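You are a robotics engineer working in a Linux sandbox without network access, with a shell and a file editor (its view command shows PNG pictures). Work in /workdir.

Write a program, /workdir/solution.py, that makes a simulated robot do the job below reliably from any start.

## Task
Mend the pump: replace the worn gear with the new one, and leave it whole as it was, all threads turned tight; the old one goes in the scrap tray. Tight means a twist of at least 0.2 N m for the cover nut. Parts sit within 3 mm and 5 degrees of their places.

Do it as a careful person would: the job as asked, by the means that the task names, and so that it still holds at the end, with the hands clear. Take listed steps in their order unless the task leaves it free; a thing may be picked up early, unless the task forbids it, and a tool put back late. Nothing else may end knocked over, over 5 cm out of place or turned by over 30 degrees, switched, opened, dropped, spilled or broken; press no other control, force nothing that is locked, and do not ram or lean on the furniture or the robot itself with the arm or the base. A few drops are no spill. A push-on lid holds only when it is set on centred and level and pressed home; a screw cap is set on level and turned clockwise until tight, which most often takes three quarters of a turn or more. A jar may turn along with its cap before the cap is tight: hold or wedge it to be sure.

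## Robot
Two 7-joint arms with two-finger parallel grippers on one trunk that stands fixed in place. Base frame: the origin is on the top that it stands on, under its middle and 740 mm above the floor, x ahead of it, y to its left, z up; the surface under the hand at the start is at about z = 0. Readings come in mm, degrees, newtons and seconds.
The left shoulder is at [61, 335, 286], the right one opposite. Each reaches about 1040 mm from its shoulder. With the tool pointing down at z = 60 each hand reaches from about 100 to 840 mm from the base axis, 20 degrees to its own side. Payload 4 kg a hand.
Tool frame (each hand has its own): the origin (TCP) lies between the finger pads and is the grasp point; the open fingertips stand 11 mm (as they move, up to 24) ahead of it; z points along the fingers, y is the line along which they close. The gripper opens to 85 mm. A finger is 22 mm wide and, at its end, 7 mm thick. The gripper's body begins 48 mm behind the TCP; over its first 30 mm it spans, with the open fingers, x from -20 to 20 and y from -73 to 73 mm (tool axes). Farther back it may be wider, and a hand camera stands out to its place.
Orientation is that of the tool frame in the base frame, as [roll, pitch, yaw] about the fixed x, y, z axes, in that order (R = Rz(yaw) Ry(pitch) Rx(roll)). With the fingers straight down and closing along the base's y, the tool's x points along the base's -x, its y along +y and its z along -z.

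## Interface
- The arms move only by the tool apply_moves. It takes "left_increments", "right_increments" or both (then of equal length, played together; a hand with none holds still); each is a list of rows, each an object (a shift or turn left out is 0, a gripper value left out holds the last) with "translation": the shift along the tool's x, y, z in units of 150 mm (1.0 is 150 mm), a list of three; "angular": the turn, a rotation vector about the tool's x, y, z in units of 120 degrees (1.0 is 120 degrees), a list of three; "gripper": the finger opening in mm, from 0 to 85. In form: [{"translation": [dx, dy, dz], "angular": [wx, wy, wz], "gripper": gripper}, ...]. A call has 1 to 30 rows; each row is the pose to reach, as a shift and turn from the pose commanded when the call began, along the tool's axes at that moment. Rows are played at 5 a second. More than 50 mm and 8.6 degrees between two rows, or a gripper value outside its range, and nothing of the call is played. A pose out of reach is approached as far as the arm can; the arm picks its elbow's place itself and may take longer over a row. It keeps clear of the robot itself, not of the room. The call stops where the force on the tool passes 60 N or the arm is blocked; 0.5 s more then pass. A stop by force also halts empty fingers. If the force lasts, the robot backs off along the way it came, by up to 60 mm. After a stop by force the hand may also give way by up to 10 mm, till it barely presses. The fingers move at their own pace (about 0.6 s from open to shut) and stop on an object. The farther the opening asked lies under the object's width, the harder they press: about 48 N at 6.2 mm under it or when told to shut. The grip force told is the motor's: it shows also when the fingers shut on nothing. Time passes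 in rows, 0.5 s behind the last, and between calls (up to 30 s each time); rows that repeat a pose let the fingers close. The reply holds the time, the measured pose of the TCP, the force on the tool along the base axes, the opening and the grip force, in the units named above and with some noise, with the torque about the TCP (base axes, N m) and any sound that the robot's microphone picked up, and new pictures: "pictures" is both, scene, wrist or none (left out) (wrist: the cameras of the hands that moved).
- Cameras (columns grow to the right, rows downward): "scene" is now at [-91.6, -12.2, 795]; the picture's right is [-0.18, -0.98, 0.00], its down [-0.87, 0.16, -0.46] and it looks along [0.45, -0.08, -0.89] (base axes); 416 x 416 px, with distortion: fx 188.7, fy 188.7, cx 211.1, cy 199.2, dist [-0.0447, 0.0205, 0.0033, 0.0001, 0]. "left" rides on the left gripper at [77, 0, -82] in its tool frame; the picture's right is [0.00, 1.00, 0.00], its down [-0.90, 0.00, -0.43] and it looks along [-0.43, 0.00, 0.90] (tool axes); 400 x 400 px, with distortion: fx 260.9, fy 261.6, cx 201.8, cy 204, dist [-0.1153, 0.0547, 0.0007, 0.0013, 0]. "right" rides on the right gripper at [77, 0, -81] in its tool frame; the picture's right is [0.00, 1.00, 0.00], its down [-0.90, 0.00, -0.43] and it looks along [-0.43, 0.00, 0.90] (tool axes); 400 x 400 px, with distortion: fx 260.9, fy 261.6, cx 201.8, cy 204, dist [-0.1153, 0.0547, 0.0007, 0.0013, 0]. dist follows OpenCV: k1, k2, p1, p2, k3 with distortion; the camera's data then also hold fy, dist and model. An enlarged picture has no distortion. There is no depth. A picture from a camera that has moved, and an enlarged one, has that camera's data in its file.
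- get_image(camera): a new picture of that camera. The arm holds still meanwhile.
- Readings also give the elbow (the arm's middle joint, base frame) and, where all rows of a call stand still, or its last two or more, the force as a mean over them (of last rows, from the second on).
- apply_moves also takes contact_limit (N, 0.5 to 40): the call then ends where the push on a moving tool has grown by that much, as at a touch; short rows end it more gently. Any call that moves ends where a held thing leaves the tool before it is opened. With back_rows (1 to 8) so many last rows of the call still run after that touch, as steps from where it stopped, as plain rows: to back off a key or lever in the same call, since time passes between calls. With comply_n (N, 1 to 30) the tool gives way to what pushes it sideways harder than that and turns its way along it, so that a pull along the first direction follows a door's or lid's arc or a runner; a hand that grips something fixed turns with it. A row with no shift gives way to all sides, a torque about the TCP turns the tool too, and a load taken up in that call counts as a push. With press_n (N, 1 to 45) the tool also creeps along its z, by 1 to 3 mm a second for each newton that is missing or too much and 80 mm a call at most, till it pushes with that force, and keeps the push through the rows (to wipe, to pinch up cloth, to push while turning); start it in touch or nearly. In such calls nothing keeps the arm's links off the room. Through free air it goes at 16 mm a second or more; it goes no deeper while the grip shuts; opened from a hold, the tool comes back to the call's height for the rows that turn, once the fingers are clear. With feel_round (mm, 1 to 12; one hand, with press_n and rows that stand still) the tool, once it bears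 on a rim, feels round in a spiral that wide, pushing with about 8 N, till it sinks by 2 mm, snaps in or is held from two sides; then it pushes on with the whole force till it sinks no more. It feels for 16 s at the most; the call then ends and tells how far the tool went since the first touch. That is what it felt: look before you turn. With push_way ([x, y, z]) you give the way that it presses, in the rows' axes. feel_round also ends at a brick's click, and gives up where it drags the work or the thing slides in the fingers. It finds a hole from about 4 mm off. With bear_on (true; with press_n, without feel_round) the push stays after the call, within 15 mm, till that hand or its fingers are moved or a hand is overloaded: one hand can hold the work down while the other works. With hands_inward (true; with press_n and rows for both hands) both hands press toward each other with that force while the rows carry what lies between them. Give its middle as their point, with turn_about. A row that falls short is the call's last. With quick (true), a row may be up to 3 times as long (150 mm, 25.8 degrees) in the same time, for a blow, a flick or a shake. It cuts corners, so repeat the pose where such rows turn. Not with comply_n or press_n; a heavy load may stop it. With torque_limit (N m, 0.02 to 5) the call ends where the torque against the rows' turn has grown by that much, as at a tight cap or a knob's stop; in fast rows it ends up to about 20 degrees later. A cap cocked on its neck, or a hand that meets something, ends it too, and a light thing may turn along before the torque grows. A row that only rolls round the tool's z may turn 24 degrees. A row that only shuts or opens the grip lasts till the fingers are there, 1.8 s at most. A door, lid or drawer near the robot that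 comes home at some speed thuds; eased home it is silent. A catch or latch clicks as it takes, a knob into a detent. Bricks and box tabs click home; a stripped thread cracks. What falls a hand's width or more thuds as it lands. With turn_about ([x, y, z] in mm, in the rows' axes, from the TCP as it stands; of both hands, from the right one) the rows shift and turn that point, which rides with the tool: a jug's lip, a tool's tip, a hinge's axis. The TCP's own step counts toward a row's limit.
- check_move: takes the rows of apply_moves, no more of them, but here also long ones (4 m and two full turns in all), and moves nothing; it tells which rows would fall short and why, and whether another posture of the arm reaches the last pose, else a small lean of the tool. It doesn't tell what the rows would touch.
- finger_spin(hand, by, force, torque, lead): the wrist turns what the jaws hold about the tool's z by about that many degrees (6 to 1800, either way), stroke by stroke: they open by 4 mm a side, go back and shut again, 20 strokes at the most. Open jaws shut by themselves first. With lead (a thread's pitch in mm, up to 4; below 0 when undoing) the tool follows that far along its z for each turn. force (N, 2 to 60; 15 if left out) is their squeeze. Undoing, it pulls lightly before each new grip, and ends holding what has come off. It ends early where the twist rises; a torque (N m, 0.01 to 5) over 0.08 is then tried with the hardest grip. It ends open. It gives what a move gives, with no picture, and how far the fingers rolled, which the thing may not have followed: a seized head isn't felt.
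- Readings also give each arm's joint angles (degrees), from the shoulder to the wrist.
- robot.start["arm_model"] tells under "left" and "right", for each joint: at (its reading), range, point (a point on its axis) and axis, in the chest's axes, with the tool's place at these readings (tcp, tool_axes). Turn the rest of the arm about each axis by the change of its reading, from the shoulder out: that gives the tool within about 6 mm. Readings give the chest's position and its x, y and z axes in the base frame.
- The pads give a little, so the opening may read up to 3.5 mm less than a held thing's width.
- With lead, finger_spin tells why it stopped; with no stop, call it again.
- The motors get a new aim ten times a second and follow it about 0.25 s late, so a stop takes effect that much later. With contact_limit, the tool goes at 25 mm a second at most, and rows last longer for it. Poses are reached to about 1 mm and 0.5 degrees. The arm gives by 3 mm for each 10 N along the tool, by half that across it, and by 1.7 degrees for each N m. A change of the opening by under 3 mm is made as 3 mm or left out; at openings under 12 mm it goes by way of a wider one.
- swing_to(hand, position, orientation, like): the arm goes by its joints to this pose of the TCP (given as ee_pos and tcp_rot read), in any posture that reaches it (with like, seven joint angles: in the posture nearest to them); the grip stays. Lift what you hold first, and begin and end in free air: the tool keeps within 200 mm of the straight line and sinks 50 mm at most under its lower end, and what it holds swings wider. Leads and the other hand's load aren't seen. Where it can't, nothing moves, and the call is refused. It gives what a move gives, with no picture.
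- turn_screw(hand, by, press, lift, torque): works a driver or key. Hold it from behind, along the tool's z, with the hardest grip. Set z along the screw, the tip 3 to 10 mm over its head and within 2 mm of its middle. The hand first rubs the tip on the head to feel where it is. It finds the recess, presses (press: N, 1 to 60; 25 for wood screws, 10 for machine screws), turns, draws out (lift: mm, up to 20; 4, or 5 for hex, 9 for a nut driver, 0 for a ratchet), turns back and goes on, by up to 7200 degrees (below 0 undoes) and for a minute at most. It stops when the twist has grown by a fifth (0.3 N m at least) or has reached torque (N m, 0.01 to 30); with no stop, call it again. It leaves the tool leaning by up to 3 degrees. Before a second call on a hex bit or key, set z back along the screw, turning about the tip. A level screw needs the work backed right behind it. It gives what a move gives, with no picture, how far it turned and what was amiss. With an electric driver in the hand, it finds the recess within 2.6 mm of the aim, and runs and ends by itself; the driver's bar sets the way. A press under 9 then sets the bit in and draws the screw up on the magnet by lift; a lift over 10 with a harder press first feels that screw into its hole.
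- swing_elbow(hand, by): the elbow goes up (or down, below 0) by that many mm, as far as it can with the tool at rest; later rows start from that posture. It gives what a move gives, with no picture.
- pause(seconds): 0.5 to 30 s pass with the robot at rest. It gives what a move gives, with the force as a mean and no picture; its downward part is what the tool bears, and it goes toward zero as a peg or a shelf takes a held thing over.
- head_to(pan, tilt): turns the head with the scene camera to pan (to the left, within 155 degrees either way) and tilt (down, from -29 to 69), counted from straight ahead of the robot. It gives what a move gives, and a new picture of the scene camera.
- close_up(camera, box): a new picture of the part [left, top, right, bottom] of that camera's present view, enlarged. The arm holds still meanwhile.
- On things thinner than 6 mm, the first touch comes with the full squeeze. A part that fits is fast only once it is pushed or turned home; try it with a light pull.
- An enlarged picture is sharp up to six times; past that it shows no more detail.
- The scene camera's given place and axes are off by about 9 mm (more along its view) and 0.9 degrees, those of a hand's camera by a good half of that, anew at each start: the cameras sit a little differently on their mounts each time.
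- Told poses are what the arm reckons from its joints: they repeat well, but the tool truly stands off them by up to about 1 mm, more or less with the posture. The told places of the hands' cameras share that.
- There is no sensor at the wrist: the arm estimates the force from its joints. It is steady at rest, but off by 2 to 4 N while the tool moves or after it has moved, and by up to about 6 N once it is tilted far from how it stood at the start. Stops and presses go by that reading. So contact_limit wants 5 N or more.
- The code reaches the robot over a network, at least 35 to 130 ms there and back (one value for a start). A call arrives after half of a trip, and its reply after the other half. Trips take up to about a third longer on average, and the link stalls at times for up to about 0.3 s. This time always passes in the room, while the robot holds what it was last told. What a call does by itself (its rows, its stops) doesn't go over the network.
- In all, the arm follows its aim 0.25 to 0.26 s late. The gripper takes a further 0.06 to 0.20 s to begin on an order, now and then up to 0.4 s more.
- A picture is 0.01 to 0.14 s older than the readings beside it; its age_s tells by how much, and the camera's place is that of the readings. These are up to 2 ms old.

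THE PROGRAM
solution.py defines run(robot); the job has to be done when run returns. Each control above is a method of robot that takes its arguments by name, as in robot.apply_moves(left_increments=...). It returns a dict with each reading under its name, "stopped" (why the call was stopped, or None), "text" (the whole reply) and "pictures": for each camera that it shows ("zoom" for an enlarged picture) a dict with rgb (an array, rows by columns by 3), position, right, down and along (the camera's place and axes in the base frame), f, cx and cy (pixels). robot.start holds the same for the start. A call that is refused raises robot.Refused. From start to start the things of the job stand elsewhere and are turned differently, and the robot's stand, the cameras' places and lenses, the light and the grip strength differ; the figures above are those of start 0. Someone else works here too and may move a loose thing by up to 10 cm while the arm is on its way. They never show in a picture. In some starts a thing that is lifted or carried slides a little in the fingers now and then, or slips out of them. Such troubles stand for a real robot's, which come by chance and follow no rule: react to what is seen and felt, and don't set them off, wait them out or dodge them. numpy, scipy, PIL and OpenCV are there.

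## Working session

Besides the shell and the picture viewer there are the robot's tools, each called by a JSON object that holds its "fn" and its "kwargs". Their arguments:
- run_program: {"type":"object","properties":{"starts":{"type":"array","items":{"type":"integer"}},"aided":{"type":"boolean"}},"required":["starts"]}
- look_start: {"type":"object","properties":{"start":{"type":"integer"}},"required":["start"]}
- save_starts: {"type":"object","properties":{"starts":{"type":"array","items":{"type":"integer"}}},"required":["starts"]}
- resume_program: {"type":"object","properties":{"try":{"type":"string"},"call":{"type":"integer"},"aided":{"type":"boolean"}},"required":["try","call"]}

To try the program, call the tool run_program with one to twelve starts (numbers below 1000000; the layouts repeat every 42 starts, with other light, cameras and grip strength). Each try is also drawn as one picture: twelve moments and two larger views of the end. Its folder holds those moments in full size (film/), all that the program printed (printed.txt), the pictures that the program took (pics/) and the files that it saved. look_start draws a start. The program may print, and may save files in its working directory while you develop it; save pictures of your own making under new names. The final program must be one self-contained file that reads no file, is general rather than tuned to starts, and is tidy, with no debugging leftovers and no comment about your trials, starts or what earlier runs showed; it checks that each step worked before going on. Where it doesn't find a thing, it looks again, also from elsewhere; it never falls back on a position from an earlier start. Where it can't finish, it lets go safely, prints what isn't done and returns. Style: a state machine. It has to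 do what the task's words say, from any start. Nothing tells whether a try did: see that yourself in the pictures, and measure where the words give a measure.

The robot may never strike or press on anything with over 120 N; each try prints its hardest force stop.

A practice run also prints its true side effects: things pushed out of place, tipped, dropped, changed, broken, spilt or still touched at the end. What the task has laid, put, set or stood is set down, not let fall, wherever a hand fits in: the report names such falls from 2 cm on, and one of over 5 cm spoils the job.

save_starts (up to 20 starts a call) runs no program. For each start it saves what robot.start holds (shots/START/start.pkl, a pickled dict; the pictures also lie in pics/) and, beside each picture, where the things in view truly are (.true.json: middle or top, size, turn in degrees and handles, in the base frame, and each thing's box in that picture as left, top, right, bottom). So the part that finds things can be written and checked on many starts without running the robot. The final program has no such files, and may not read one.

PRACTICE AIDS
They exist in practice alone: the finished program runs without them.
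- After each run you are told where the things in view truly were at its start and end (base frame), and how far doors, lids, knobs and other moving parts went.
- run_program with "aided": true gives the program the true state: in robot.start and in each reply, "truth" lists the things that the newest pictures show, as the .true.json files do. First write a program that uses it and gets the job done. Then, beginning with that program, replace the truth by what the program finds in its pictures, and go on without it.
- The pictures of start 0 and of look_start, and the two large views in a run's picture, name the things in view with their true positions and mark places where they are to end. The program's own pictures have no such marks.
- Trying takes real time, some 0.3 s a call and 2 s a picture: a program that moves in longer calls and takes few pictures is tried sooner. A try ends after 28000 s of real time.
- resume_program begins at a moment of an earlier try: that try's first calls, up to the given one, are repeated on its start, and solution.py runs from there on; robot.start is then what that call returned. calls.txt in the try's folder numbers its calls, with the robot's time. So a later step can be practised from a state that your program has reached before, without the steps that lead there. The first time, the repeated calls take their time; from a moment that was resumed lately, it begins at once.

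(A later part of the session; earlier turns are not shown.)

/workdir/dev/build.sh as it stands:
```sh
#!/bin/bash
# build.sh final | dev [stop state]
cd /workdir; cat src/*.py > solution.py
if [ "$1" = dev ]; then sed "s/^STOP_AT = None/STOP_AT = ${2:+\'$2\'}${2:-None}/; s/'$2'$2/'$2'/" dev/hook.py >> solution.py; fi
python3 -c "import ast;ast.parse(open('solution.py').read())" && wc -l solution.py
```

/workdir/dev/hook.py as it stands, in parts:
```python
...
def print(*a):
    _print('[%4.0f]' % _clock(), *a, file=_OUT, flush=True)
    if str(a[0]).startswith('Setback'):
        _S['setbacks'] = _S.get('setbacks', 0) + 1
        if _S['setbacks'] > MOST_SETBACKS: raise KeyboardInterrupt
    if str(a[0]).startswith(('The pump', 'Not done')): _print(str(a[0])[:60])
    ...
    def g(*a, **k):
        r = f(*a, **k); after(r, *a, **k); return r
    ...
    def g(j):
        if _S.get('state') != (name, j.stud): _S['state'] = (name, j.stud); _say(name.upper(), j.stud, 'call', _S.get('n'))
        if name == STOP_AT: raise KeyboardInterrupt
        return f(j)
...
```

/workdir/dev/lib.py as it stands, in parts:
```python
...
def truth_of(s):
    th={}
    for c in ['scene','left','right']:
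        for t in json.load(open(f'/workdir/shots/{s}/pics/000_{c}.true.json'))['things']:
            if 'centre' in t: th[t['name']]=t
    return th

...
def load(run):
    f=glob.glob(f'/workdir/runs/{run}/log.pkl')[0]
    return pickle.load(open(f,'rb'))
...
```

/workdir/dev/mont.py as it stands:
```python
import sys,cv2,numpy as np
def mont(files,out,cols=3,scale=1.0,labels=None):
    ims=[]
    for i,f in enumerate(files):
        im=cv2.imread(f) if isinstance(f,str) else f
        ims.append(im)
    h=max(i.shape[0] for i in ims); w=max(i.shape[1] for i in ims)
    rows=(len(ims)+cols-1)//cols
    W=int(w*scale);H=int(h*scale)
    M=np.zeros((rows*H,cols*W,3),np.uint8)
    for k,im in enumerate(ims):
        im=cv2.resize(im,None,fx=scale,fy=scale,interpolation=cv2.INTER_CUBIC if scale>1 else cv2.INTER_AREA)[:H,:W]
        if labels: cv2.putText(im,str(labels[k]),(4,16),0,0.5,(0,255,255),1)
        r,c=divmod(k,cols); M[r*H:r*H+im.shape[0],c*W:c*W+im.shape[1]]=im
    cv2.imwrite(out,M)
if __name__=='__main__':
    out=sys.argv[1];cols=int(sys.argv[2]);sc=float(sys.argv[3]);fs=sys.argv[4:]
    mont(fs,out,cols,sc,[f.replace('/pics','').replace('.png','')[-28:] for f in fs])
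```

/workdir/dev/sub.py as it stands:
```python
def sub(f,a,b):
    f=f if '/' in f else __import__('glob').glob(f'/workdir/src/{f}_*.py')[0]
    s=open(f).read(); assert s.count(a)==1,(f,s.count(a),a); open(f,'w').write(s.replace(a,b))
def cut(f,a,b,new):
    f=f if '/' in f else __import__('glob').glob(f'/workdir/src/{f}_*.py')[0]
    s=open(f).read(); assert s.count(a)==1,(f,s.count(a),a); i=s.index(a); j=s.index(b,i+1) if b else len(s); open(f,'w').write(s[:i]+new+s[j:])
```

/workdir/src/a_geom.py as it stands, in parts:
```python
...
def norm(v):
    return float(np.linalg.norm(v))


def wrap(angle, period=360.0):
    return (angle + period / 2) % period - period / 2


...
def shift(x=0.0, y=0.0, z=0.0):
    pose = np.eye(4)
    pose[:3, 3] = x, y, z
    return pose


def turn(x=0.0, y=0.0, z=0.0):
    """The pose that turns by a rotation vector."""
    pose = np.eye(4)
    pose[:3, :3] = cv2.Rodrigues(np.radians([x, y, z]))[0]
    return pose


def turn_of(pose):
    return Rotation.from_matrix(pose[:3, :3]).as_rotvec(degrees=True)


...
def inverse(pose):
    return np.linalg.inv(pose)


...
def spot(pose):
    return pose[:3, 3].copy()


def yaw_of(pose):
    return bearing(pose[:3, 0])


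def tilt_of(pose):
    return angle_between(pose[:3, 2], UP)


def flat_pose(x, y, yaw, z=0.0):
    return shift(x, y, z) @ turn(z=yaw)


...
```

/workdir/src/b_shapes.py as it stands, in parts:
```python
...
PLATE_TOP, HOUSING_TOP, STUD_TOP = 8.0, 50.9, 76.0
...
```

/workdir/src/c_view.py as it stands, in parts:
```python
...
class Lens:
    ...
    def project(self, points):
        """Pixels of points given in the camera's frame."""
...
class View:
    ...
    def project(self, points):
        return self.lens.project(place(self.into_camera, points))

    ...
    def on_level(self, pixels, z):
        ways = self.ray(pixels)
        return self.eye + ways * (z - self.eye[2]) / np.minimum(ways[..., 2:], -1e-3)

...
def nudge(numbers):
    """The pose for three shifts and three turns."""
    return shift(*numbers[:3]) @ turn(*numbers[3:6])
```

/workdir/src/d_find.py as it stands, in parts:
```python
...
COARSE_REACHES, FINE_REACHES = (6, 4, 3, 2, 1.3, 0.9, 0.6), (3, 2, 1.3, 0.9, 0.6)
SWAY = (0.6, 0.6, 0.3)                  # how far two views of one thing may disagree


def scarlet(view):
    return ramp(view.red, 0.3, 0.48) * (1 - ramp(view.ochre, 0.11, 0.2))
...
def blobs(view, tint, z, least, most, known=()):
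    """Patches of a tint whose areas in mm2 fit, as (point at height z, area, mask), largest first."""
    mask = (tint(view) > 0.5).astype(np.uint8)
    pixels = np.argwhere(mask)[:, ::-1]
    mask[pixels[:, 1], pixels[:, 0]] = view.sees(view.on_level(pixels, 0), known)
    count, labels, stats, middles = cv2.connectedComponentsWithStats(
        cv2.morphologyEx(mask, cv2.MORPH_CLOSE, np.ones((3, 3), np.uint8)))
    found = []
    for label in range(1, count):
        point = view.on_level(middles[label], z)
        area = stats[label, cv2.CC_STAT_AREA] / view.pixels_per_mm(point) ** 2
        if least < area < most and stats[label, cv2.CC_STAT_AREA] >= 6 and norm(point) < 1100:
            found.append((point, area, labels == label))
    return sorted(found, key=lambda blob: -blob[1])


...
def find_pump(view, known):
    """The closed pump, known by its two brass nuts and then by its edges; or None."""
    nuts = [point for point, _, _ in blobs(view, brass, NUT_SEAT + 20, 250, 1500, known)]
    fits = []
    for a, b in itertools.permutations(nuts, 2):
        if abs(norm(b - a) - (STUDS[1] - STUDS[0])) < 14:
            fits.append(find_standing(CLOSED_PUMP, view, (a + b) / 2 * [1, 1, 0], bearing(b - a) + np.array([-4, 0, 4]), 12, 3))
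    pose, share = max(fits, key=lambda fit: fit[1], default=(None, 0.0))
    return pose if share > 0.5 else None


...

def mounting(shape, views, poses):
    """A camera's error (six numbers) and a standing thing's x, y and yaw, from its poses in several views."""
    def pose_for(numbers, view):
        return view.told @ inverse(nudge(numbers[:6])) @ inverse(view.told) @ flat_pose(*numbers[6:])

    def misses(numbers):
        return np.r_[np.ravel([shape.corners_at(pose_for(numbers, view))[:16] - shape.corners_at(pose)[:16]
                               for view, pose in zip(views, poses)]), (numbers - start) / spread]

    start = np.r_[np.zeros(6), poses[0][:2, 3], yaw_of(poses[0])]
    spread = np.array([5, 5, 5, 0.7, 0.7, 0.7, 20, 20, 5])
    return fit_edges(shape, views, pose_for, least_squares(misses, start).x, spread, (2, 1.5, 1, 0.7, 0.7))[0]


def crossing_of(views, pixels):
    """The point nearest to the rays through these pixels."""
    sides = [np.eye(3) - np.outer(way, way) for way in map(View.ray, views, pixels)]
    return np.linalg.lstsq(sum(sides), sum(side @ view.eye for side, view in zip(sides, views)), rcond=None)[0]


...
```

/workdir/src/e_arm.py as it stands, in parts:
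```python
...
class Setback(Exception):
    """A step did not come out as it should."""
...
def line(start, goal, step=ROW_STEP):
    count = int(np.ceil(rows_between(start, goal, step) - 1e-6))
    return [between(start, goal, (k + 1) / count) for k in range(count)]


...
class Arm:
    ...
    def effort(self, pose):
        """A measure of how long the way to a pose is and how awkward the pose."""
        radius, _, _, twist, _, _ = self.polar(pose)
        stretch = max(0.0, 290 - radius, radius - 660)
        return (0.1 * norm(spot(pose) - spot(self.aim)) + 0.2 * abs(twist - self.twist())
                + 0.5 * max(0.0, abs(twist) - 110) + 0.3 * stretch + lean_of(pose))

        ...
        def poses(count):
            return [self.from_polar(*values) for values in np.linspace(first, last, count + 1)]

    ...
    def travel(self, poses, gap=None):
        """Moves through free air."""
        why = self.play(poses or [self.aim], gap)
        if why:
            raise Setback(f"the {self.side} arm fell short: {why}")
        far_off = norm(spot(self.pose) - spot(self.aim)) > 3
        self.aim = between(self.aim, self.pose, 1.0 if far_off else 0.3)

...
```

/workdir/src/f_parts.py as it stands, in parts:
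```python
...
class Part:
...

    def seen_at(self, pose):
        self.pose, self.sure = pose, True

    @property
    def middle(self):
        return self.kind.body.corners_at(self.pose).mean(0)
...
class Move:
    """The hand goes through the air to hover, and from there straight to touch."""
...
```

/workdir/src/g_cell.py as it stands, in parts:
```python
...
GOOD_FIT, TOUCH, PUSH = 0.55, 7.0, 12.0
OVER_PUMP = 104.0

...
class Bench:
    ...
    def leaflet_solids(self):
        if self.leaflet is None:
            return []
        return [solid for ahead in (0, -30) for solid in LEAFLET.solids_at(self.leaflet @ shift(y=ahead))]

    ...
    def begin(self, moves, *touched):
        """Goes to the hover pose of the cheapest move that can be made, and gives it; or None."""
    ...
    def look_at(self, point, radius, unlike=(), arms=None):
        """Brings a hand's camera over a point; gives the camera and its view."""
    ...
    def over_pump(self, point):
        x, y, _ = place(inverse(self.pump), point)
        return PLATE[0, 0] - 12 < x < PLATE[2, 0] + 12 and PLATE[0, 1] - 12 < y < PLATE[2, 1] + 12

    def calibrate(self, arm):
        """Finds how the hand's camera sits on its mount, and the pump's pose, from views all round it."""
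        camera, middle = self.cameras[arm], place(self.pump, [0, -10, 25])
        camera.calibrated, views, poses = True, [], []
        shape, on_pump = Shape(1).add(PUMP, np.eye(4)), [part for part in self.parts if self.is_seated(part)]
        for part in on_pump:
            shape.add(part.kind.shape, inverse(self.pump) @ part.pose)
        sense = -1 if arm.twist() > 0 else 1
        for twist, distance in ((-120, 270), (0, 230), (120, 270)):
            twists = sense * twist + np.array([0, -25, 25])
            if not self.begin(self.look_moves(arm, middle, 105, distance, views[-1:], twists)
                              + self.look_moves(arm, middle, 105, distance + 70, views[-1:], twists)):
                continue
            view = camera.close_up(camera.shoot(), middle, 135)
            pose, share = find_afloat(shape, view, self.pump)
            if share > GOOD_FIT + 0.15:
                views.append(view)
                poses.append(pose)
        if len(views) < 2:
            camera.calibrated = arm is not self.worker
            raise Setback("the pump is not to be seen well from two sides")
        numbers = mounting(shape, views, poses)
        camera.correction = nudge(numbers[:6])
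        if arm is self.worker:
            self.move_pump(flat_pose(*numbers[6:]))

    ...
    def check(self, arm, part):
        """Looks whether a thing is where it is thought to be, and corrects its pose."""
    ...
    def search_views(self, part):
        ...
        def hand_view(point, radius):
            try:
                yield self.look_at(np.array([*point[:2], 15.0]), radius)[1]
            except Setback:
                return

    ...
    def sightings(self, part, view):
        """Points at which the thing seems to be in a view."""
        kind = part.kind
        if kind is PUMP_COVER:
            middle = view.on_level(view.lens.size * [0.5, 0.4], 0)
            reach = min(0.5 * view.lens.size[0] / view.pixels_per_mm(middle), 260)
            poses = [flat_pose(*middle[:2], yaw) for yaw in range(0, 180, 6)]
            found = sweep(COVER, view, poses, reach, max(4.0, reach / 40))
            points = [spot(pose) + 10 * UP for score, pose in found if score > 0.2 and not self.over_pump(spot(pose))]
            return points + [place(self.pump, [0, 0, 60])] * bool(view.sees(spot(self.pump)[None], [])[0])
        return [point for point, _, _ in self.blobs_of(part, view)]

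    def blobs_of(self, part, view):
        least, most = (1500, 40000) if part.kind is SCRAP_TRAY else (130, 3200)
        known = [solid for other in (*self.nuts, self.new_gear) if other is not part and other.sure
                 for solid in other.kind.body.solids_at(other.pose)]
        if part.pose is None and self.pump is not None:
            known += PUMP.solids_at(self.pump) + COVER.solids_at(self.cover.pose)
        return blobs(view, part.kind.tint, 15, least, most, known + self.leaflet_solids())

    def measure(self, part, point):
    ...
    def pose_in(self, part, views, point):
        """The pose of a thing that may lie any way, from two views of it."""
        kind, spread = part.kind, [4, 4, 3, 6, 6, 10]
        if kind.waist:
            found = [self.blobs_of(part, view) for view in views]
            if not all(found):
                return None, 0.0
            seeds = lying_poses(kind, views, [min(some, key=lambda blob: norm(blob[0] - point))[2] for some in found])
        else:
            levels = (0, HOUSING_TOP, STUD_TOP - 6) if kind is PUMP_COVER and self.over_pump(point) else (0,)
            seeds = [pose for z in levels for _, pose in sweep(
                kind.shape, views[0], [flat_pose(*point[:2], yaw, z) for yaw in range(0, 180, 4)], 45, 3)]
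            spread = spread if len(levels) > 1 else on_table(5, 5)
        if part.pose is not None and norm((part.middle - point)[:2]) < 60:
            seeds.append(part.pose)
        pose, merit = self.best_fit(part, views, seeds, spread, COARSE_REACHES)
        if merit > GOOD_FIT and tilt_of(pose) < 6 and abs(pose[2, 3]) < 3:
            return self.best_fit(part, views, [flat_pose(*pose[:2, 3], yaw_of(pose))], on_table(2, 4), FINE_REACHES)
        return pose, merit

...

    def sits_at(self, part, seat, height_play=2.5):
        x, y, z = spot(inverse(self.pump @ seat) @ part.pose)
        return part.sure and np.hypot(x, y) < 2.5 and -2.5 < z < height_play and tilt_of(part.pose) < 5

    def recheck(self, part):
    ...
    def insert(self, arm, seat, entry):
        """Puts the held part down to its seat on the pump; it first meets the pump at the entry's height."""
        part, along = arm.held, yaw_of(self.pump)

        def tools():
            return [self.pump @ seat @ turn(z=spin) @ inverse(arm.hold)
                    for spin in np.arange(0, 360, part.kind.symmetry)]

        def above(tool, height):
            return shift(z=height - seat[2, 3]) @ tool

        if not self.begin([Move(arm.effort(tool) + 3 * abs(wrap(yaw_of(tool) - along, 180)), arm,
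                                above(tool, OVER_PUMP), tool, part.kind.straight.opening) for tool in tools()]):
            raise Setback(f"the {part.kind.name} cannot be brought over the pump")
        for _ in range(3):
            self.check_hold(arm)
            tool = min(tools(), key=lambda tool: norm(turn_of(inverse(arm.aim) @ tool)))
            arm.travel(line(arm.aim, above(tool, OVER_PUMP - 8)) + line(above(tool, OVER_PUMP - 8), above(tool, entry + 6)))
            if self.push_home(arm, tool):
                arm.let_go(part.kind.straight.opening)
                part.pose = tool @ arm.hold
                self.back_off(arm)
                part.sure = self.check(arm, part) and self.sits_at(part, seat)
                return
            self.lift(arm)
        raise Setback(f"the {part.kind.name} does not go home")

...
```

View /workdir/dev/m.png

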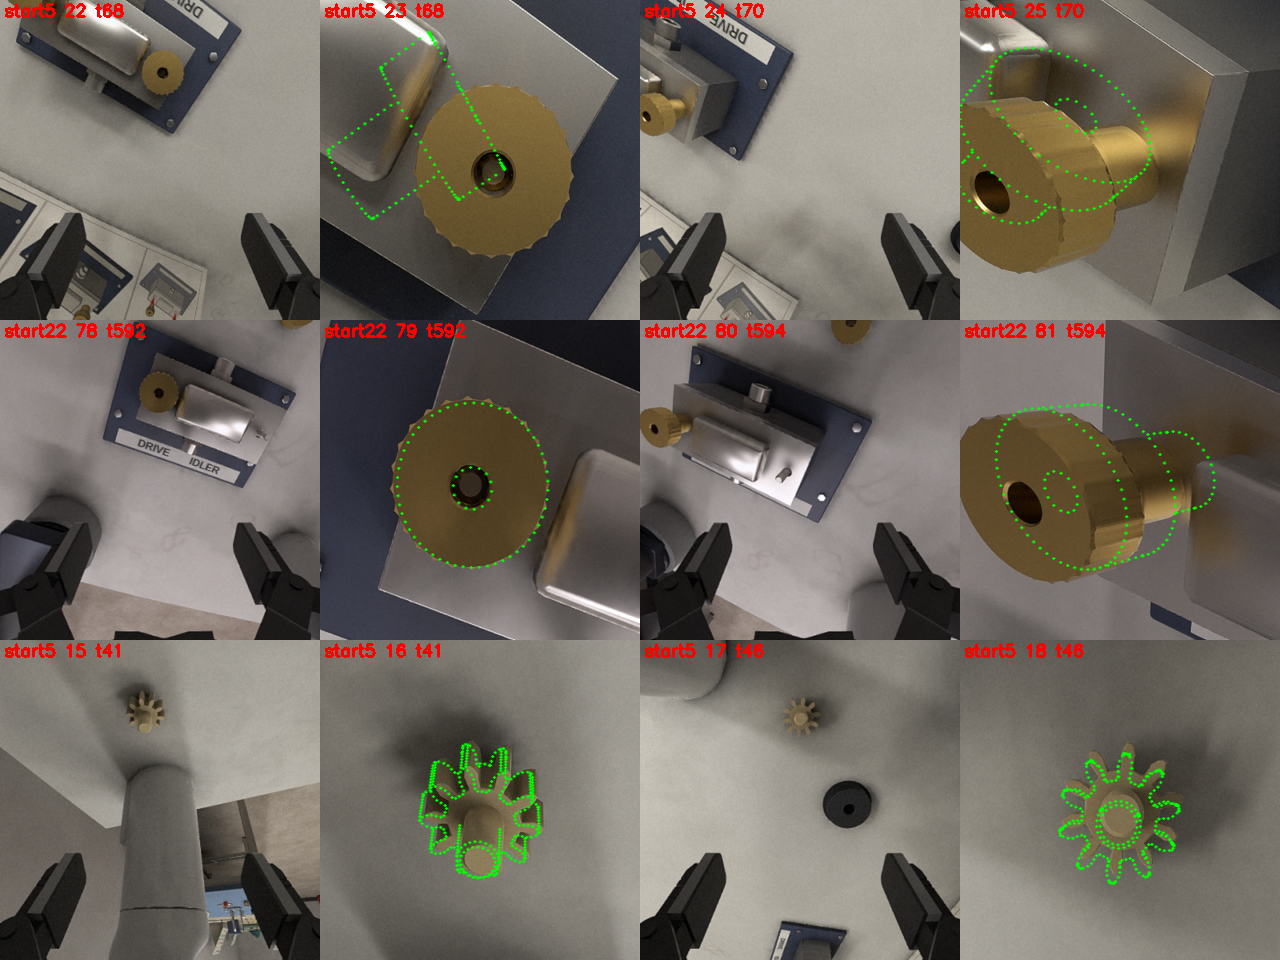

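```bash
cd /workdir; python3 - <<'E'
exec(open('dev/lib.py').read())
import collections
c=collections.Counter()
for s in range(42):
    th=truth_of(s)
    c.update(th.keys())
print(c)
print(truth_of(5))
E
cat runs/019_start2/log.txt | sed -n '/FIT_COVER/,/TIGHTEN/p' | cut -c1-200
```

```text
Counter({'pump cover': 42, 'cover nut': 42, 'leaflet': 42, 'new gear': 41, 'scrap tray': 31, 'gear holder': 28, 'long roller': 7})
{'new gear': {'name': 'new gear', 'centre': [96.0, -200.0, 22.0], 'size': [36.0, 35.0, 43.0], 'yaw': -29.0, 'tilt': 0, 'foot_top_z': [0.0, 43.0]}, 'pump cover': {'name': 'pump cover', 'centre': [510.0, -87.0, 62.0], 'size': [116.0, 52.0, 22.0], 'yaw': 0.0, 'tilt': 0, 'foot_top_z': [51.0, 73.0], 'box': [330, 147, 393, 232]}, 'cover nut': {'name': 'cover nut', 'centre': [556.0, -87.0, 73.0], 'size': [27.0, 27.0, 27.0], 'yaw': 0.0, 'tilt': 0, 'foot_top_z': [60.0, 87.0], 'box': [348, 219, 373, 243]}, 'leaflet': {'name': 'leaflet', 'centre': [463.0, 214.0, 133.0], 'size': [420.0, 193.0, 265.0], 'yaw': -1.0, 'tilt': 0, 'foot_top_z': [0.0, 265.0]}, 'long roller': {'name': 'long roller', 'centre': [770.0, -327.0, 23.0], 'size': [26.0, 25.0, 45.0], 'yaw': -8.0, 'tilt': 0, 'foot_top_z': [0.0, 45.0], 'box': [178, 302, 193, 329]}, 'gear holder': {'name': 'gear holder', 'centre': [180.0, -122.0, 9.0], 'size': [60.0, 60.0, 17.0], 'yaw': 0.0, 'tilt': 0, 'foot_top_z': [0.0, 17.0]}}
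[ 375] FIT_COVER 0 call 224
[ 377]   check cover [56] 0.82 [ 78.5 134.1   0. ] y-89.9 t0.0 err [-0.5  0.1  0. ] dyaw 0.1 ttilt 0
[ 383]   take cover ('right', 'lean 0 gap 28.0') 2
[ 385]   hold cover [58] 0.85 [-0.1  0.3 32.8] tilt 0.1 err [-1.1  0.2 -0.3] dyaw 0.1 ttilt 0
[ 389]   push_home True [ 0.3 -0.3 -0.5] err [-1.1  0.1 -0.6] dyaw -0.0 ttilt 0
[ 391]   check cover [60] 0.83 [212.7  89.8  50.9] y-89.9 t0.0 err [-1.3 -0.2 -0.1] dyaw 0.1 ttilt 0
[ 391] START_NUT 0 call 242
[ 393]   check cover nut [62] 0.81 [318.8  45.5  -0. ] y-170.0 t0.0 err [-0.2 -0.5 -0.5] dyaw -6.0 ttilt 0
[ 398] Setback while putting the cover nuts on: the fingers shut at 0 mm, not at 26 mm.
[ 408]   measure cover nut [312.1 -26.7  15. ] True [65, 67] 0.83 [312.8 -24.3   0. ] y0.0 t0.0 err [-0.2  0.7 -0.5] dyaw -2.0 ttilt 0
[ 411]   check cover nut [69] 0.71 [312.6 -24.9  -0. ] y0.0 t0.0 err [-0.4  0.1 -0.5] dyaw -2.0 ttilt 0
[ 417]   take cover nut ('right', 'lean 0 gap 24.8') 24
[ 419]   hold cover nut [71] 0.91 [-0.8 -0.2 30.5] tilt 1.0 err [-0.8 -0.7  0.4] dyaw 6.8 ttilt 0
[ 422]   push_home True [ 0.3 -1.2 -1. ] err [-0.9 -0.5 -0.5] dyaw 7.1 ttilt 0
[ 424]   check cover nut [73] 0.84 [212.3 136.5  66. ] y45.0 t0.0 err [-0.7  0.5  0.5] dyaw 7.0 ttilt 0
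[ 424] TIGHTEN_NUT 0 call 282
```

```bash
cd /workdir; python3 - <<'E'
exec(open('dev/lib.py').read())
for s in range(42):
    th=truth_of(s); g=th.get('new gear'); p=th['pump cover']['centre']
    f=lambda n:(th[n]['centre'],round(norm((np.array(th[n]['centre'])-g['centre'])[:2])) if g else None) if n in th else None
    print(s,p[:2],g and (g['centre'],g['tilt']),'H',f('gear holder'),'R',f('long roller'))
E
```

```text
0 [213.0, 90.0] ([189.0, 233.0, 22.0], 0) H ([178.0, 420.0, 9.0], 187) R None
1 [510.0, -87.0] ([207.0, -137.0, 16.0], 123) H ([247.0, -208.0, 9.0], 81) R ([770.0, -327.0, 23.0], 594)
2 [213.0, 90.0] ([281.0, 280.0, 22.0], 0) H None R None
3 [213.0, 90.0] ([311.0, 238.0, 22.0], 0) H None R None
4 [213.0, -10.0] ([267.0, 284.0, 22.0], 0) H ([178.0, 320.0, 9.0], 96) R None
5 [510.0, -87.0] ([96.0, -200.0, 22.0], 0) H ([180.0, -122.0, 9.0], 115) R ([770.0, -327.0, 23.0], 686)
6 [213.0, 90.0] ([325.0, 248.0, 22.0], 0) H ([178.0, 420.0, 9.0], 226) R None
7 [510.0, -87.0] ([248.0, -206.0, 22.0], 0) H None R None
8 [213.0, 90.0] ([176.0, 221.0, 22.0], 0) H ([178.0, 420.0, 9.0], 199) R None
9 [510.0, -87.0] ([338.0, -258.0, 22.0], 0) H None R ([770.0, -327.0, 23.0], 437)
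10 [213.0, -110.0] ([82.0, 230.0, 22.0], 0) H None R None
11 [213.0, -10.0] ([193.0, 404.0, 22.0], 0) H ([178.0, 320.0, 9.0], 85) R None
12 [263.0, 140.0] ([115.0, 159.0, 22.0], 0) H ([228.0, 470.0, 9.0], 331) R None
13 [213.0, -60.0] ([212.0, 148.0, 22.0], 0) H None R None
14 [263.0, 90.0] ([244.0, 324.0, 22.0], 0) H ([228.0, 420.0, 9.0], 97) R None
15 [263.0, 140.0] ([185.0, 362.0, 22.0], 0) H ([228.0, 470.0, 9.0], 116) R ([23.0, -120.0, 23.0], 508)
16 [213.0, 90.0] ([212.0, 255.0, 22.0], 0) H None R None
17 [213.0, 40.0] ([86.0, 191.0, 22.0], 0) H ([178.0, 370.0, 9.0], 201) R None
18 [213.0, 40.0] ([125.0, 58.0, 22.0], 0) H ([178.0, 370.0, 9.0], 316) R None
19 [510.0, -87.0] ([234.0, -189.0, 22.0], 0) H ([180.0, -122.0, 9.0], 86) R ([770.0, -327.0, 23.0], 553)
20 [213.0, -10.0] ([184.0, 139.0, 22.0], 0) H None R None
21 [213.0, -10.0] ([325.0, 342.0, 22.0], 0) H ([178.0, 320.0, 9.0], 149) R None
22 [213.0, -110.0] ([61.0, 223.0, 22.0], 0) H None R None
23 [510.0, -87.0] ([213.0, -205.0, 22.0], 0) H ([180.0, -122.0, 9.0], 89) R None
24 [213.0, -10.0] ([237.0, 387.0, 22.0], 0) H ([178.0, 320.0, 9.0], 89) R None
25 [263.0, 140.0] ([96.0, 185.0, 22.0], 0) H ([228.0, 470.0, 9.0], 314) R None
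26 [213.0, -10.0] None H ([178.0, 320.0, 9.0], None) R None
27 [213.0, -60.0] ([228.0, 204.0, 22.0], 0) H None R None
28 [213.0, 40.0] ([303.0, 211.0, 22.0], 0) H ([178.0, 370.0, 9.0], 202) R None
29 [213.0, -210.0] ([34.0, 209.0, 22.0], 0) H None R None
30 [213.0, -110.0] ([118.0, 126.0, 22.0], 0) H None R None
31 [263.0, 90.0] ([240.0, 241.0, 22.0], 0) H ([228.0, 420.0, 9.0], 179) R None
32 [263.0, 140.0] ([148.0, 72.0, 22.0], 0) H ([228.0, 470.0, 9.0], 406) R None
33 [263.0, 90.0] ([119.0, 116.0, 22.0], 0) H ([228.0, 420.0, 9.0], 323) R None
34 [510.0, -87.0] ([280.0, -45.0, 22.0], 0) H ([180.0, -122.0, 9.0], 126) R ([770.0, -327.0, 23.0], 565)
35 [213.0, 90.0] ([176.0, 265.0, 22.0], 0) H None R None
36 [263.0, 140.0] ([124.0, 186.0, 22.0], 0) H ([228.0, 470.0, 9.0], 302) R None
37 [263.0, 140.0] ([103.0, 188.0, 22.0], 0) H ([228.0, 470.0, 9.0], 308) R None
38 [510.0, -87.0] ([219.0, -238.0, 22.0], 0) H ([180.0, -122.0, 9.0], 122) R None
39 [510.0, -87.0] ([77.0, -212.0, 22.0], 0) H None R ([770.0, -327.0, 23.0], 702)
40 [213.0, 90.0] ([177.0, 319.0, 22.0], 0) H ([178.0, 420.0, 9.0], 101) R None
41 [263.0, 140.0] ([203.0, 281.0, 16.0], 123) H ([228.0, 470.0, 9.0], 191) R None
```

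```bash
cd /workdir; python3 - <<'E'
exec(open('dev/sub.py').read())
cut('d','def mounting(','def crossing_of','''def mounting(views, poses):
    """A camera's error (six numbers) and a standing thing's x, y and yaw, from its poses in several views."""
    def misses(numbers):
        offs = [inverse(flat_pose(*numbers[6:])) @ view.told @ nudge(numbers[:6]) @ view.into_camera @ pose
                for view, pose in zip(views, poses)]
        return np.r_[np.ravel([np.r_[spot(off), turn_of(off)] / SIGHT_SPREAD for off in offs]),
                     numbers[:6] / MOUNT_SPREAD]

    return least_squares(misses, np.r_[np.zeros(6), poses[0][:2, 3], yaw_of(poses[0])]).x


''')
sub('d','''SWAY = (0.6, 0.6, 0.3)                  # how far two views of one thing may disagree
''','''SWAY = (0.6, 0.6, 0.3)                              # how far two views of one thing may disagree
SIGHT_SPREAD = (0.5, 0.5, 0.75, 0.15, 0.15, 0.15)   # how far the pump's pose from one view may be off
MOUNT_SPREAD = (4.0, 4.0, 8.0, 0.3, 0.3, 0.3)       # how far a hand's camera may sit off its told place
''')
sub('g','numbers = mounting(shape, views, poses)','numbers = mounting(views, poses)')
sub('g','''    def sits_at(self, part, seat, height_play=2.5):
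        x, y, z = spot(inverse(self.pump @ seat) @ part.pose)
        return part.sure and np.hypot(x, y) < 2.5 and -2.5 < z < height_play and tilt_of(part.pose) < 5
''','''    def sits_at(self, part, seat, height_play=2.5, side_play=5.0):
        x, y, z = spot(inverse(self.pump @ seat) @ part.pose)
        return part.sure and np.hypot(x, y) < side_play and -5 < z < height_play and tilt_of(part.pose) < 5
''')
sub('g','part.sure = self.check(arm, part) and self.sits_at(part, seat)','part.sure = self.check(arm, part) and self.sits_at(part, seat, side_play=2.0)')
sub('g','''        return blobs(view, part.kind.tint, 15, least, most, known + self.leaflet_solids())
''','''        found = blobs(view, part.kind.tint, LOW_LEVEL, least, most, known + self.leaflet_solids())
        return [(self.likeliest_point(view, point), mask) for point, mask in found]

    def likeliest_point(self, view, point):
        """The point of the same ray at the pump's height if that is over the pump, else the point itself."""
        high = view.on_level(view.project(point), HOUSING_TOP)
        return high if self.pump is not None and self.over_pump(high) else point
''')
sub('g','return [point for point, _, _ in self.blobs_of(part, view)]','return [point for point, _ in self.blobs_of(part, view)]')
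sub('g','norm(blob[0] - point))[2] for some','norm(blob[0] - point))[1] for some')
sub('g','''                yield self.look_at(np.array([*point[:2], 15.0]), radius)[1]''','''                level = HOUSING_TOP if self.over_pump(point) else LOW_LEVEL
                yield self.look_at(np.array([*point[:2], level]), radius)[1]''')
sub('g','OVER_PUMP = 104.0','OVER_PUMP, LOW_LEVEL = 104.0, 15.0')
sub('d','as (point at height z, area, mask), largest first','as (point at height z, mask), largest first')
sub('d','''            found.append((point, area, labels == label))
    return sorted(found, key=lambda blob: -blob[1])''','''            found.append((point, labels == label))
    return sorted(found, key=lambda blob: -blob[1].sum())''')
sub('d','nuts = [point for point, _, _ in blobs(','nuts = [point for point, _ in blobs(')
E
grep -n "blobs" src/*.py; dev/build.sh dev
```

```text
src/d_find.py:25:def blobs(view, tint, z, least, most, known=()):
src/d_find.py:113:    nuts = [point for point, _ in blobs(view, brass, NUT_SEAT + 20, 250, 1500, known)]
src/g_cell.py:273:        return [point for point, _ in self.blobs_of(part, view)]
src/g_cell.py:275:    def blobs_of(self, part, view):
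src/g_cell.py:281:        found = blobs(view, part.kind.tint, LOW_LEVEL, least, most, known + self.leaflet_solids())
src/g_cell.py:310:            found = [self.blobs_of(part, view) for view in views]
2059 solution.py
```

```bash
cd /workdir; python3 - <<'E'
exec(open('dev/lib.py').read())
import os
for run in sorted(glob.glob('/workdir/runs/01[89]_*')):
    L=load(os.path.basename(run)); ys=[]; last={}
    for e in L['views']:
        for t in e['truth'] or []:
            if 'centre' in t: last[t['name']]=t
            if t['name']=='pump cover' and 'yaw' in t and (not ys or abs(ys[-1]-t['yaw'])>3): ys.append(t['yaw'])
    print(os.path.basename(run),ys,[(n,last[n]['centre'],last[n]['tilt']) for n in ('worn gear','scrap tray','new gear') if n in last])
print(last.keys())
E
ls runs/019_start7; tail -5 runs/019_start7/calls.txt
```

```text
018_start0 [-90.0] [('worn gear', [211.0, -244.0, 23.0], 43), ('scrap tray', [203.0, -250.0, 15.0], 0), ('new gear', [213.0, 75.0, 47.0], 0)]
018_start1 [0.0] [('worn gear', [844.0, -92.0, 23.0], 43), ('scrap tray', [851.0, -97.0, 15.0], 0), ('new gear', [526.0, -87.0, 47.0], 0)]
018_start10 [-90.0] [('worn gear', [192.0, -461.0, 23.0], 43), ('scrap tray', [196.0, -462.0, 15.0], 0), ('new gear', [213.0, -126.0, 47.0], 0)]
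018_start26 [-90.0] [('worn gear', [212.0, -343.0, 23.0], 43), ('scrap tray', [203.0, -350.0, 15.0], 0), ('new gear', [213.0, -26.0, 47.0], 0)]
018_start29 [-90.0] [('worn gear', [202.0, -548.0, 23.0], 43), ('scrap tray', [203.0, -552.0, 15.0], 0), ('new gear', [213.0, -226.0, 47.0], 0)]
018_start41 [-90.0] [('worn gear', [250.0, -201.0, 26.0], 0), ('scrap tray', [253.0, -200.0, 15.0], 0), ('new gear', [203.0, 281.0, 16.0], 123)]
019_start2 [-90.0] [('worn gear', [204.0, -242.0, 23.0], 43), ('scrap tray', [203.0, -250.0, 15.0], 0), ('new gear', [213.0, 75.0, 47.0], 0)]
019_start22 [-90.0] [('worn gear', [202.0, -449.0, 23.0], 43), ('scrap tray', [203.0, -452.0, 15.0], 0), ('new gear', [213.0, -126.0, 47.0], 0)]
019_start27 [-90.0] [('worn gear', [209.0, -397.0, 23.0], 43), ('scrap tray', [203.0, -400.0, 15.0], 0), ('new gear', [213.0, -75.0, 47.0], 0)]
019_start3 [-90.0] [('worn gear', [207.0, -245.0, 23.0], 43), ('scrap tray', [203.0, -250.0, 15.0], 0), ('new gear', [213.0, 75.0, 47.0], 0)]
019_start30 [-90.0] [('worn gear', [202.0, -447.0, 23.0], 43), ('scrap tray', [203.0, -452.0, 15.0], 0), ('new gear', [213.0, -126.0, 47.0], 0)]
019_start39 [0.0] [('worn gear', [843.0, -92.0, 23.0], 43), ('scrap tray', [851.0, -97.0, 15.0], 0), ('new gear', [525.0, -87.0, 47.0], 0)]
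019_start4 [-90.0] [('worn gear', [209.0, -354.0, 23.0], 43), ('scrap tray', [203.0, -350.0, 15.0], 0), ('new gear', [213.0, -25.0, 47.0], 0)]
019_start41 [-90.0] [('worn gear', [249.0, -202.0, 26.0], 0), ('scrap tray', [253.0, -200.0, 15.0], 0), ('new gear', [263.0, 125.0, 47.0], 0)]
019_start43 [0.0] [('worn gear', [845.0, -91.0, 23.0], 43), ('scrap tray', [851.0, -97.0, 15.0], 0), ('new gear', [525.0, -87.0, 47.0], 0)]
019_start5 [0.0] [('worn gear', [843.0, -92.0, 23.0], 43), ('scrap tray', [850.0, -97.0, 15.0], 0), ('new gear', [526.0, -87.0, 47.0], 0)]
019_start6 [-90.0] [('worn gear', [204.0, -241.0, 23.0], 43), ('scrap tray', [203.0, -250.0, 15.0], 0), ('new gear', [213.0, 75.0, 47.0], 0)]
019_start7 [0.0] [('worn gear', [848.0, -95.0, 23.0], 43), ('scrap tray', [851.0, -97.0, 15.0], 0), ('new gear', [526.0, -87.0, 47.0], 0)]
dict_keys(['new gear', 'pump cover', 'cover nut', 'leaflet', 'gear holder', 'scrap tray', 'long roller', 'drive gear', 'worn gear'])
calls.txt
film
film.png
log.pkl
log.txt
pics
printed.txt
solution.py
402 671.5 s apply_moves
403 671.6 s get_image
404 671.6 s get_image
405 671.7 s close_up
406 672.8 s apply_moves
```

```bash
cd /workdir; grep -E "tray|Setback" runs/018_start10/log.txt | cut -c1-180; python3 - <<'E'
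exec(open('dev/sub.py').read())
sub('f','''    def seen_at(self, pose):
        self.pose, self.sure = pose, True
''','''    def seen_at(self, pose):
        """Takes, of the poses that look like this one, the one turned least from the last."""
        spin = 0.0 if self.pose is None else yaw_of(inverse(self.pose) @ pose)
        self.pose, self.sure = pose @ turn(z=wrap(spin, self.kind.symmetry) - spin), True
''')
sub('g','''        def tools():
            return [self.pump @ seat @ turn(z=spin) @ inverse(arm.hold)
                    for spin in np.arange(0, 360, part.kind.symmetry)]

        def above(tool, height):
            return shift(z=height - seat[2, 3]) @ tool

        if not self.begin([Move(arm.effort(tool) + 3 * abs(wrap(yaw_of(tool) - along, 180)), arm,
                                above(tool, OVER_PUMP), tool, part.kind.straight.opening) for tool in tools()]):
            raise Setback(f"the {part.kind.name} cannot be brought over the pump")
''','''        def tools():
            return [self.pump @ seat @ turn(z=spin) @ inverse(arm.hold)
                    for spin in np.arange(0, 360, part.kind.symmetry)]

        def above(tool, height):
            return shift(z=height - seat[2, 3]) @ tool

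        def cost(tool):
            reversed_cover = part is self.cover and abs(wrap(yaw_of(tool @ arm.hold) - along)) > 90
            return arm.effort(tool) + 3 * abs(wrap(yaw_of(tool) - along, 180)) + 500 * reversed_cover

        if not self.begin([Move(cost(tool), arm, above(tool, OVER_PUMP), tool, part.kind.straight.opening)
                           for tool in tools()]):
            raise Setback(f"the {part.kind.name} cannot be brought over the pump")
''')
sub('g','''            arm.travel(line(arm.aim, above(tool, OVER_PUMP - 8)) + line(above(tool, OVER_PUMP - 8), above(tool, entry + 6)))
''','''            aligned = above(tool, OVER_PUMP - 8)
            arm.travel(line(arm.aim, aligned) + line(aligned, above(tool, entry + 6)))
''')
E
grep -n "seen_at" src/*.py; dev/build.sh dev
```

```text
[  11]   survey pump [ 218.9 -113.2    0. ] y-89.7 t0.0 leaflet [603.5  16.3   0. ] y-87.8 t0.0 tray [ 228.3 -431.3    0. ] y0.0 t0.0 left
[ 328]   measure scrap tray [ 203.2 -455.3   15. ] True [36, 38] 0.71 [ 202.9 -449.8   -0. ] y90.1 t0.0 err [-0.1  0.2 -0. ] dyaw 0.1 ttilt 0
[ 344]   check scrap tray [42] 0.62 [ 203.4 -449.7   -0. ] y90.1 t0.1 err [ 0.4  0.3 -0. ] dyaw 0.1 ttilt 0
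[ 351]   check scrap tray [45] 0.88 [ 203.  -450.5   -0.2] y90.0 t0.7 err [ 0.   0.4 -0.2] dyaw -0.0 ttilt 0
[ 372]   check scrap tray [54] 0.92 [ 202.4 -450.9   -0.4] y90.2 t0.8 err [-0.6 -0.1 -0.4] dyaw 0.2 ttilt 0
[ 379]   check scrap tray [57] 0.73 [ 203.  -450.5   -0.5] y90.2 t0.8 err [ 0.1  2.3 -0.5] dyaw 0.2 ttilt 0
[ 482]   check scrap tray [111] 0.71 [ 202.8 -450.1   -0.6] y90.1 t1.0 err [-1.2  2.6 -0.6] dyaw 0.1 ttilt 0
[ 489]   check scrap tray [114] 0.62 [ 202.9 -450.7   -0.6] y90.4 t1.0 err [-1.1  3.  -0.6] dyaw 0.4 ttilt 0
[ 594]   check scrap tray [162] 0.22 [ 202.9 -450.7   -0.6] y90.4 t1.0 err [ 6.9 10.  -0.6] dyaw 0.4 ttilt 0
[ 600]   measure scrap tray [ 196.3 -466.3   15. ] True [165, 167] 0.61 [ 194.9 -460.9   -0. ] y89.7 t0.0 err [-1.1  0.1 -0. ] dyaw -0.3 ttilt 0
[ 604]   check scrap tray [169] 0.69 [ 194.2 -461.7   -0.1] y89.6 t0.1 err [-1.8 -0.7 -0.1] dyaw -0.4 ttilt 0
[ 612]   check scrap tray [172] 0.92 [ 195.7 -462.6   -0.3] y89.8 t0.2 err [-0.3 -0.6 -0.3] dyaw -0.2 ttilt 0
src/f_parts.py:47:    def seen_at(self, pose):
src/g_cell.py:303:            part.seen_at(pose)
src/h_job.py:112:        bench.cover.seen_at(bench.pump @ shift(z=HOUSING_TOP))
src/h_job.py:114:            nut.seen_at(bench.pump @ shift(x, 0, NUT_SEAT))
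src/h_job.py:237:        bench.worn_gear.seen_at(bench.pump @ flat_pose(POCKETS[self.pocket], 0, TOOTH_ANGLE / 2, GEAR_SEAT))
src/h_job.py:238:        bench.drive_gear.seen_at(bench.pump @ shift(POCKETS[1 - self.pocket], 0, GEAR_SEAT))
2066 solution.py
```

```bash
cd /workdir; sed -n '/SCRAP_WORN/,/FIT_NEW/p' runs/018_start10/log.txt | cut -c1-180; diff <(sed -n '/def scrap_worn_gear/,/def fit(/p' runs/018_start10/solution.py) <(sed -n '/def scrap_worn_gear/,/def fit(/p' solution.py); diff <(sed -n '/def put_in_tray/,/# Fitting/p' runs/018_start10/solution.py) <(sed -n '/def put_in_tray/,/# Fitting/p' solution.py)
```

```text
[ 313] SCRAP_WORN_GEAR 0 call 172
[ 328]   measure scrap tray [ 203.2 -455.3   15. ] True [36, 38] 0.71 [ 202.9 -449.8   -0. ] y90.1 t0.0 err [-0.1  0.2 -0. ] dyaw 0.1 ttilt 0
[ 333]   check worn gear [40] 0.87 [ 212.4 -125.1   25.5] y-59.8 t0.1 err [-0.6 -0.   0. ] dyaw 12.2 ttilt 0
[ 341]   take worn gear ('left', 'lean 0 gap 11.9') 8
[ 344]   check scrap tray [42] 0.62 [ 203.4 -449.7   -0. ] y90.1 t0.1 err [ 0.4  0.3 -0. ] dyaw 0.1 ttilt 0
[ 350]   lowered lean 24 short 7.6
[ 351]   check scrap tray [45] 0.88 [ 203.  -450.5   -0.2] y90.0 t0.7 err [ 0.   0.4 -0.2] dyaw -0.0 ttilt 0
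[ 356]   measure worn gear [ 198.4 -455.6   15. ] True [48, 50] 0.88 [ 205.8 -458.4    7.7] y51.3 t42.4 err [-0.5 -0.4  0.6] dyaw -11.7 ttilt 43
[ 364]   check worn gear [52] 0.96 [ 205.8 -458.2    7.7] y51.2 t42.7 err [-0.4 -0.2  0.5] dyaw -11.8 ttilt 43
[ 370]   take worn gear ('left', 'lean 42 gap 11.9') 165
[ 372]   check scrap tray [54] 0.92 [ 202.4 -450.9   -0.4] y90.2 t0.8 err [-0.6 -0.1 -0.4] dyaw 0.2 ttilt 0
[ 378]   lowered lean 24 short 7.6
[ 379]   check scrap tray [57] 0.73 [ 203.  -450.5   -0.5] y90.2 t0.8 err [ 0.1  2.3 -0.5] dyaw 0.2 ttilt 0
[ 379]    check_move: row 1, 2, 3 (row 1: the arm would meet the robot's body; short by 19.0 mm and 0.0 degrees; no clear posture reaches the last pose from here; it does w
[ 386]   measure worn gear [ 201.5 -444.8   15. ] False [60, 62] 0.28 [ 204.4 -458.5    6.4] y43.9 t24.1 err [ 1.9 -5.9  3.1] dyaw 2.9 ttilt 43
[ 397]   measure worn gear [ 199.  -456.4   15. ] False [64, 66] 0.26 [ 204.4 -458.5    6.4] y43.9 t24.1 err [ 1.9 -5.9  3.1] dyaw 2.9 ttilt 43
[ 425]   measure worn gear [ 219.3 -432.4   15. ] False [64, 66] 0.26 [ 204.4 -458.5    6.4] y43.9 t24.1 err [ 1.9 -5.9  3.1] dyaw 2.9 ttilt 43
[ 446]   measure worn gear [ 201.5 -399.8   15. ] False [64, 66] 0.26 [ 204.4 -458.5    6.4] y43.9 t24.1 err [ 1.9 -5.9  3.1] dyaw 2.9 ttilt 43
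[ 463]   measure worn gear [ 240.5 -447.9   15. ] True [105, 107] 0.90 [ 204.7 -457.8    7.4] y77.1 t42.4 err [1.1 0.4 0.3] dyaw 0.1 ttilt 43
[ 473]   check worn gear [109] 0.92 [ 203.7 -458.3    7.7] y77.0 t42.6 err [0.  0.  0.5] dyaw -0.0 ttilt 43
[ 480]   take worn gear ('left', 'lean 20 gap 35.1') 106
[ 482]   check scrap tray [111] 0.71 [ 202.8 -450.1   -0.6] y90.1 t1.0 err [-1.2  2.6 -0.6] dyaw 0.1 ttilt 0
[ 487]   lowered lean 24 short 8.5
[ 489]   check scrap tray [114] 0.62 [ 202.9 -450.7   -0.6] y90.4 t1.0 err [-1.1  3.  -0.6] dyaw 0.4 ttilt 0
[ 495]   measure worn gear [ 203.9 -453.    15. ] False [117, 119] 0.40 [ 209.6 -463.4    8.3] y93.4 t46.5 err [-1.4  1.4  0.2] dyaw -0.6 ttilt 43
[ 506]   measure worn gear [ 199.3 -457.9   15. ] False [121, 123] 0.26 [ 209.6 -463.4    8.3] y93.4 t46.5 err [-1.4  1.4  0.2] dyaw -0.6 ttilt 43
[ 535]   measure worn gear [ 222.6 -434.5   15. ] False [128, 130] 0.22 [ 209.6 -463.4    8.3] y93.4 t46.5 err [-1.4  1.4  0.2] dyaw -0.6 ttilt 43
[ 555]    check_move: row 6, 7 (row 6: joint 4 at its end (1 is at the shoulder); short by 28.0 mm and 5.0 degrees; another posture of the arm reaches the last pose)
[ 560]   measure worn gear [ 199.3 -400.1   15. ] False [128, 130] 0.22 [ 209.6 -463.4    8.3] y93.4 t46.5 err [-1.4  1.4  0.2] dyaw -0.6 ttilt 43
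[ 574]   measure worn gear [ 210.1 -405.6   15. ] True [156, 158] 0.90 [ 211.  -464.     7.9] y94.2 t42.3 err [ 0.3 -0.2  0.8] dyaw 0.2 ttilt 43
[ 585]   check worn gear [160] 0.92 [ 210.1 -464.5    7.8] y94.1 t42.6 err [-0.7 -0.7  0.6] dyaw 0.1 ttilt 43
[ 591]   take worn gear ('left', 'lean 20 gap 34.8') 139
[ 594]   check scrap tray [162] 0.22 [ 202.9 -450.7   -0.6] y90.4 t1.0 err [ 6.9 10.  -0.6] dyaw 0.4 ttilt 0
[ 600]   measure scrap tray [ 196.3 -466.3   15. ] True [165, 167] 0.61 [ 194.9 -460.9   -0. ] y89.7 t0.0 err [-1.1  0.1 -0. ] dyaw -0.3 ttilt 0
[ 604]   check scrap tray [169] 0.69 [ 194.2 -461.7   -0.1] y89.6 t0.1 err [-1.8 -0.7 -0.1] dyaw -0.4 ttilt 0
[ 610]   lowered lean 16 short 7.8
[ 612]   check scrap tray [172] 0.92 [ 195.7 -462.6   -0.3] y89.8 t0.2 err [-0.3 -0.6 -0.3] dyaw -0.2 ttilt 0
[ 612] FIT_NEW_GEAR 0 call 487
4,5c4,6
<         if norm((gear.middle - bench.tray.middle)[:2]) < 200 and bench.tray_holds_something():
<             gear.pose = None
---
>         if not (bench.is_in_tray(gear) and bench.tray_holds_something()):
>             bench.locate(gear)
>         if bench.is_in_tray(gear):
7d7
<         bench.locate(gear)
22,23c22,27
<         floor = floor[view.sees(floor, TRAY.solids_at(self.tray.pose))]
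<         return 4 * (1 - sample(scarlet(view), view.project(floor))).sum() > 250
---
>         floor = floor[view.sees(floor, TRAY.solids_at(self.tray.pose)[1:])]
>         return 4 * (1 - sample(scarlet(view), view.project(floor))).sum() > 300
> 
>     def is_in_tray(self, part):
>         x, y, z = place(inverse(self.tray.pose), part.middle)
>         return abs(x) < TRAY_INSIDE[0] and abs(y) < TRAY_INSIDE[1] and z < TRAY_RIM
```

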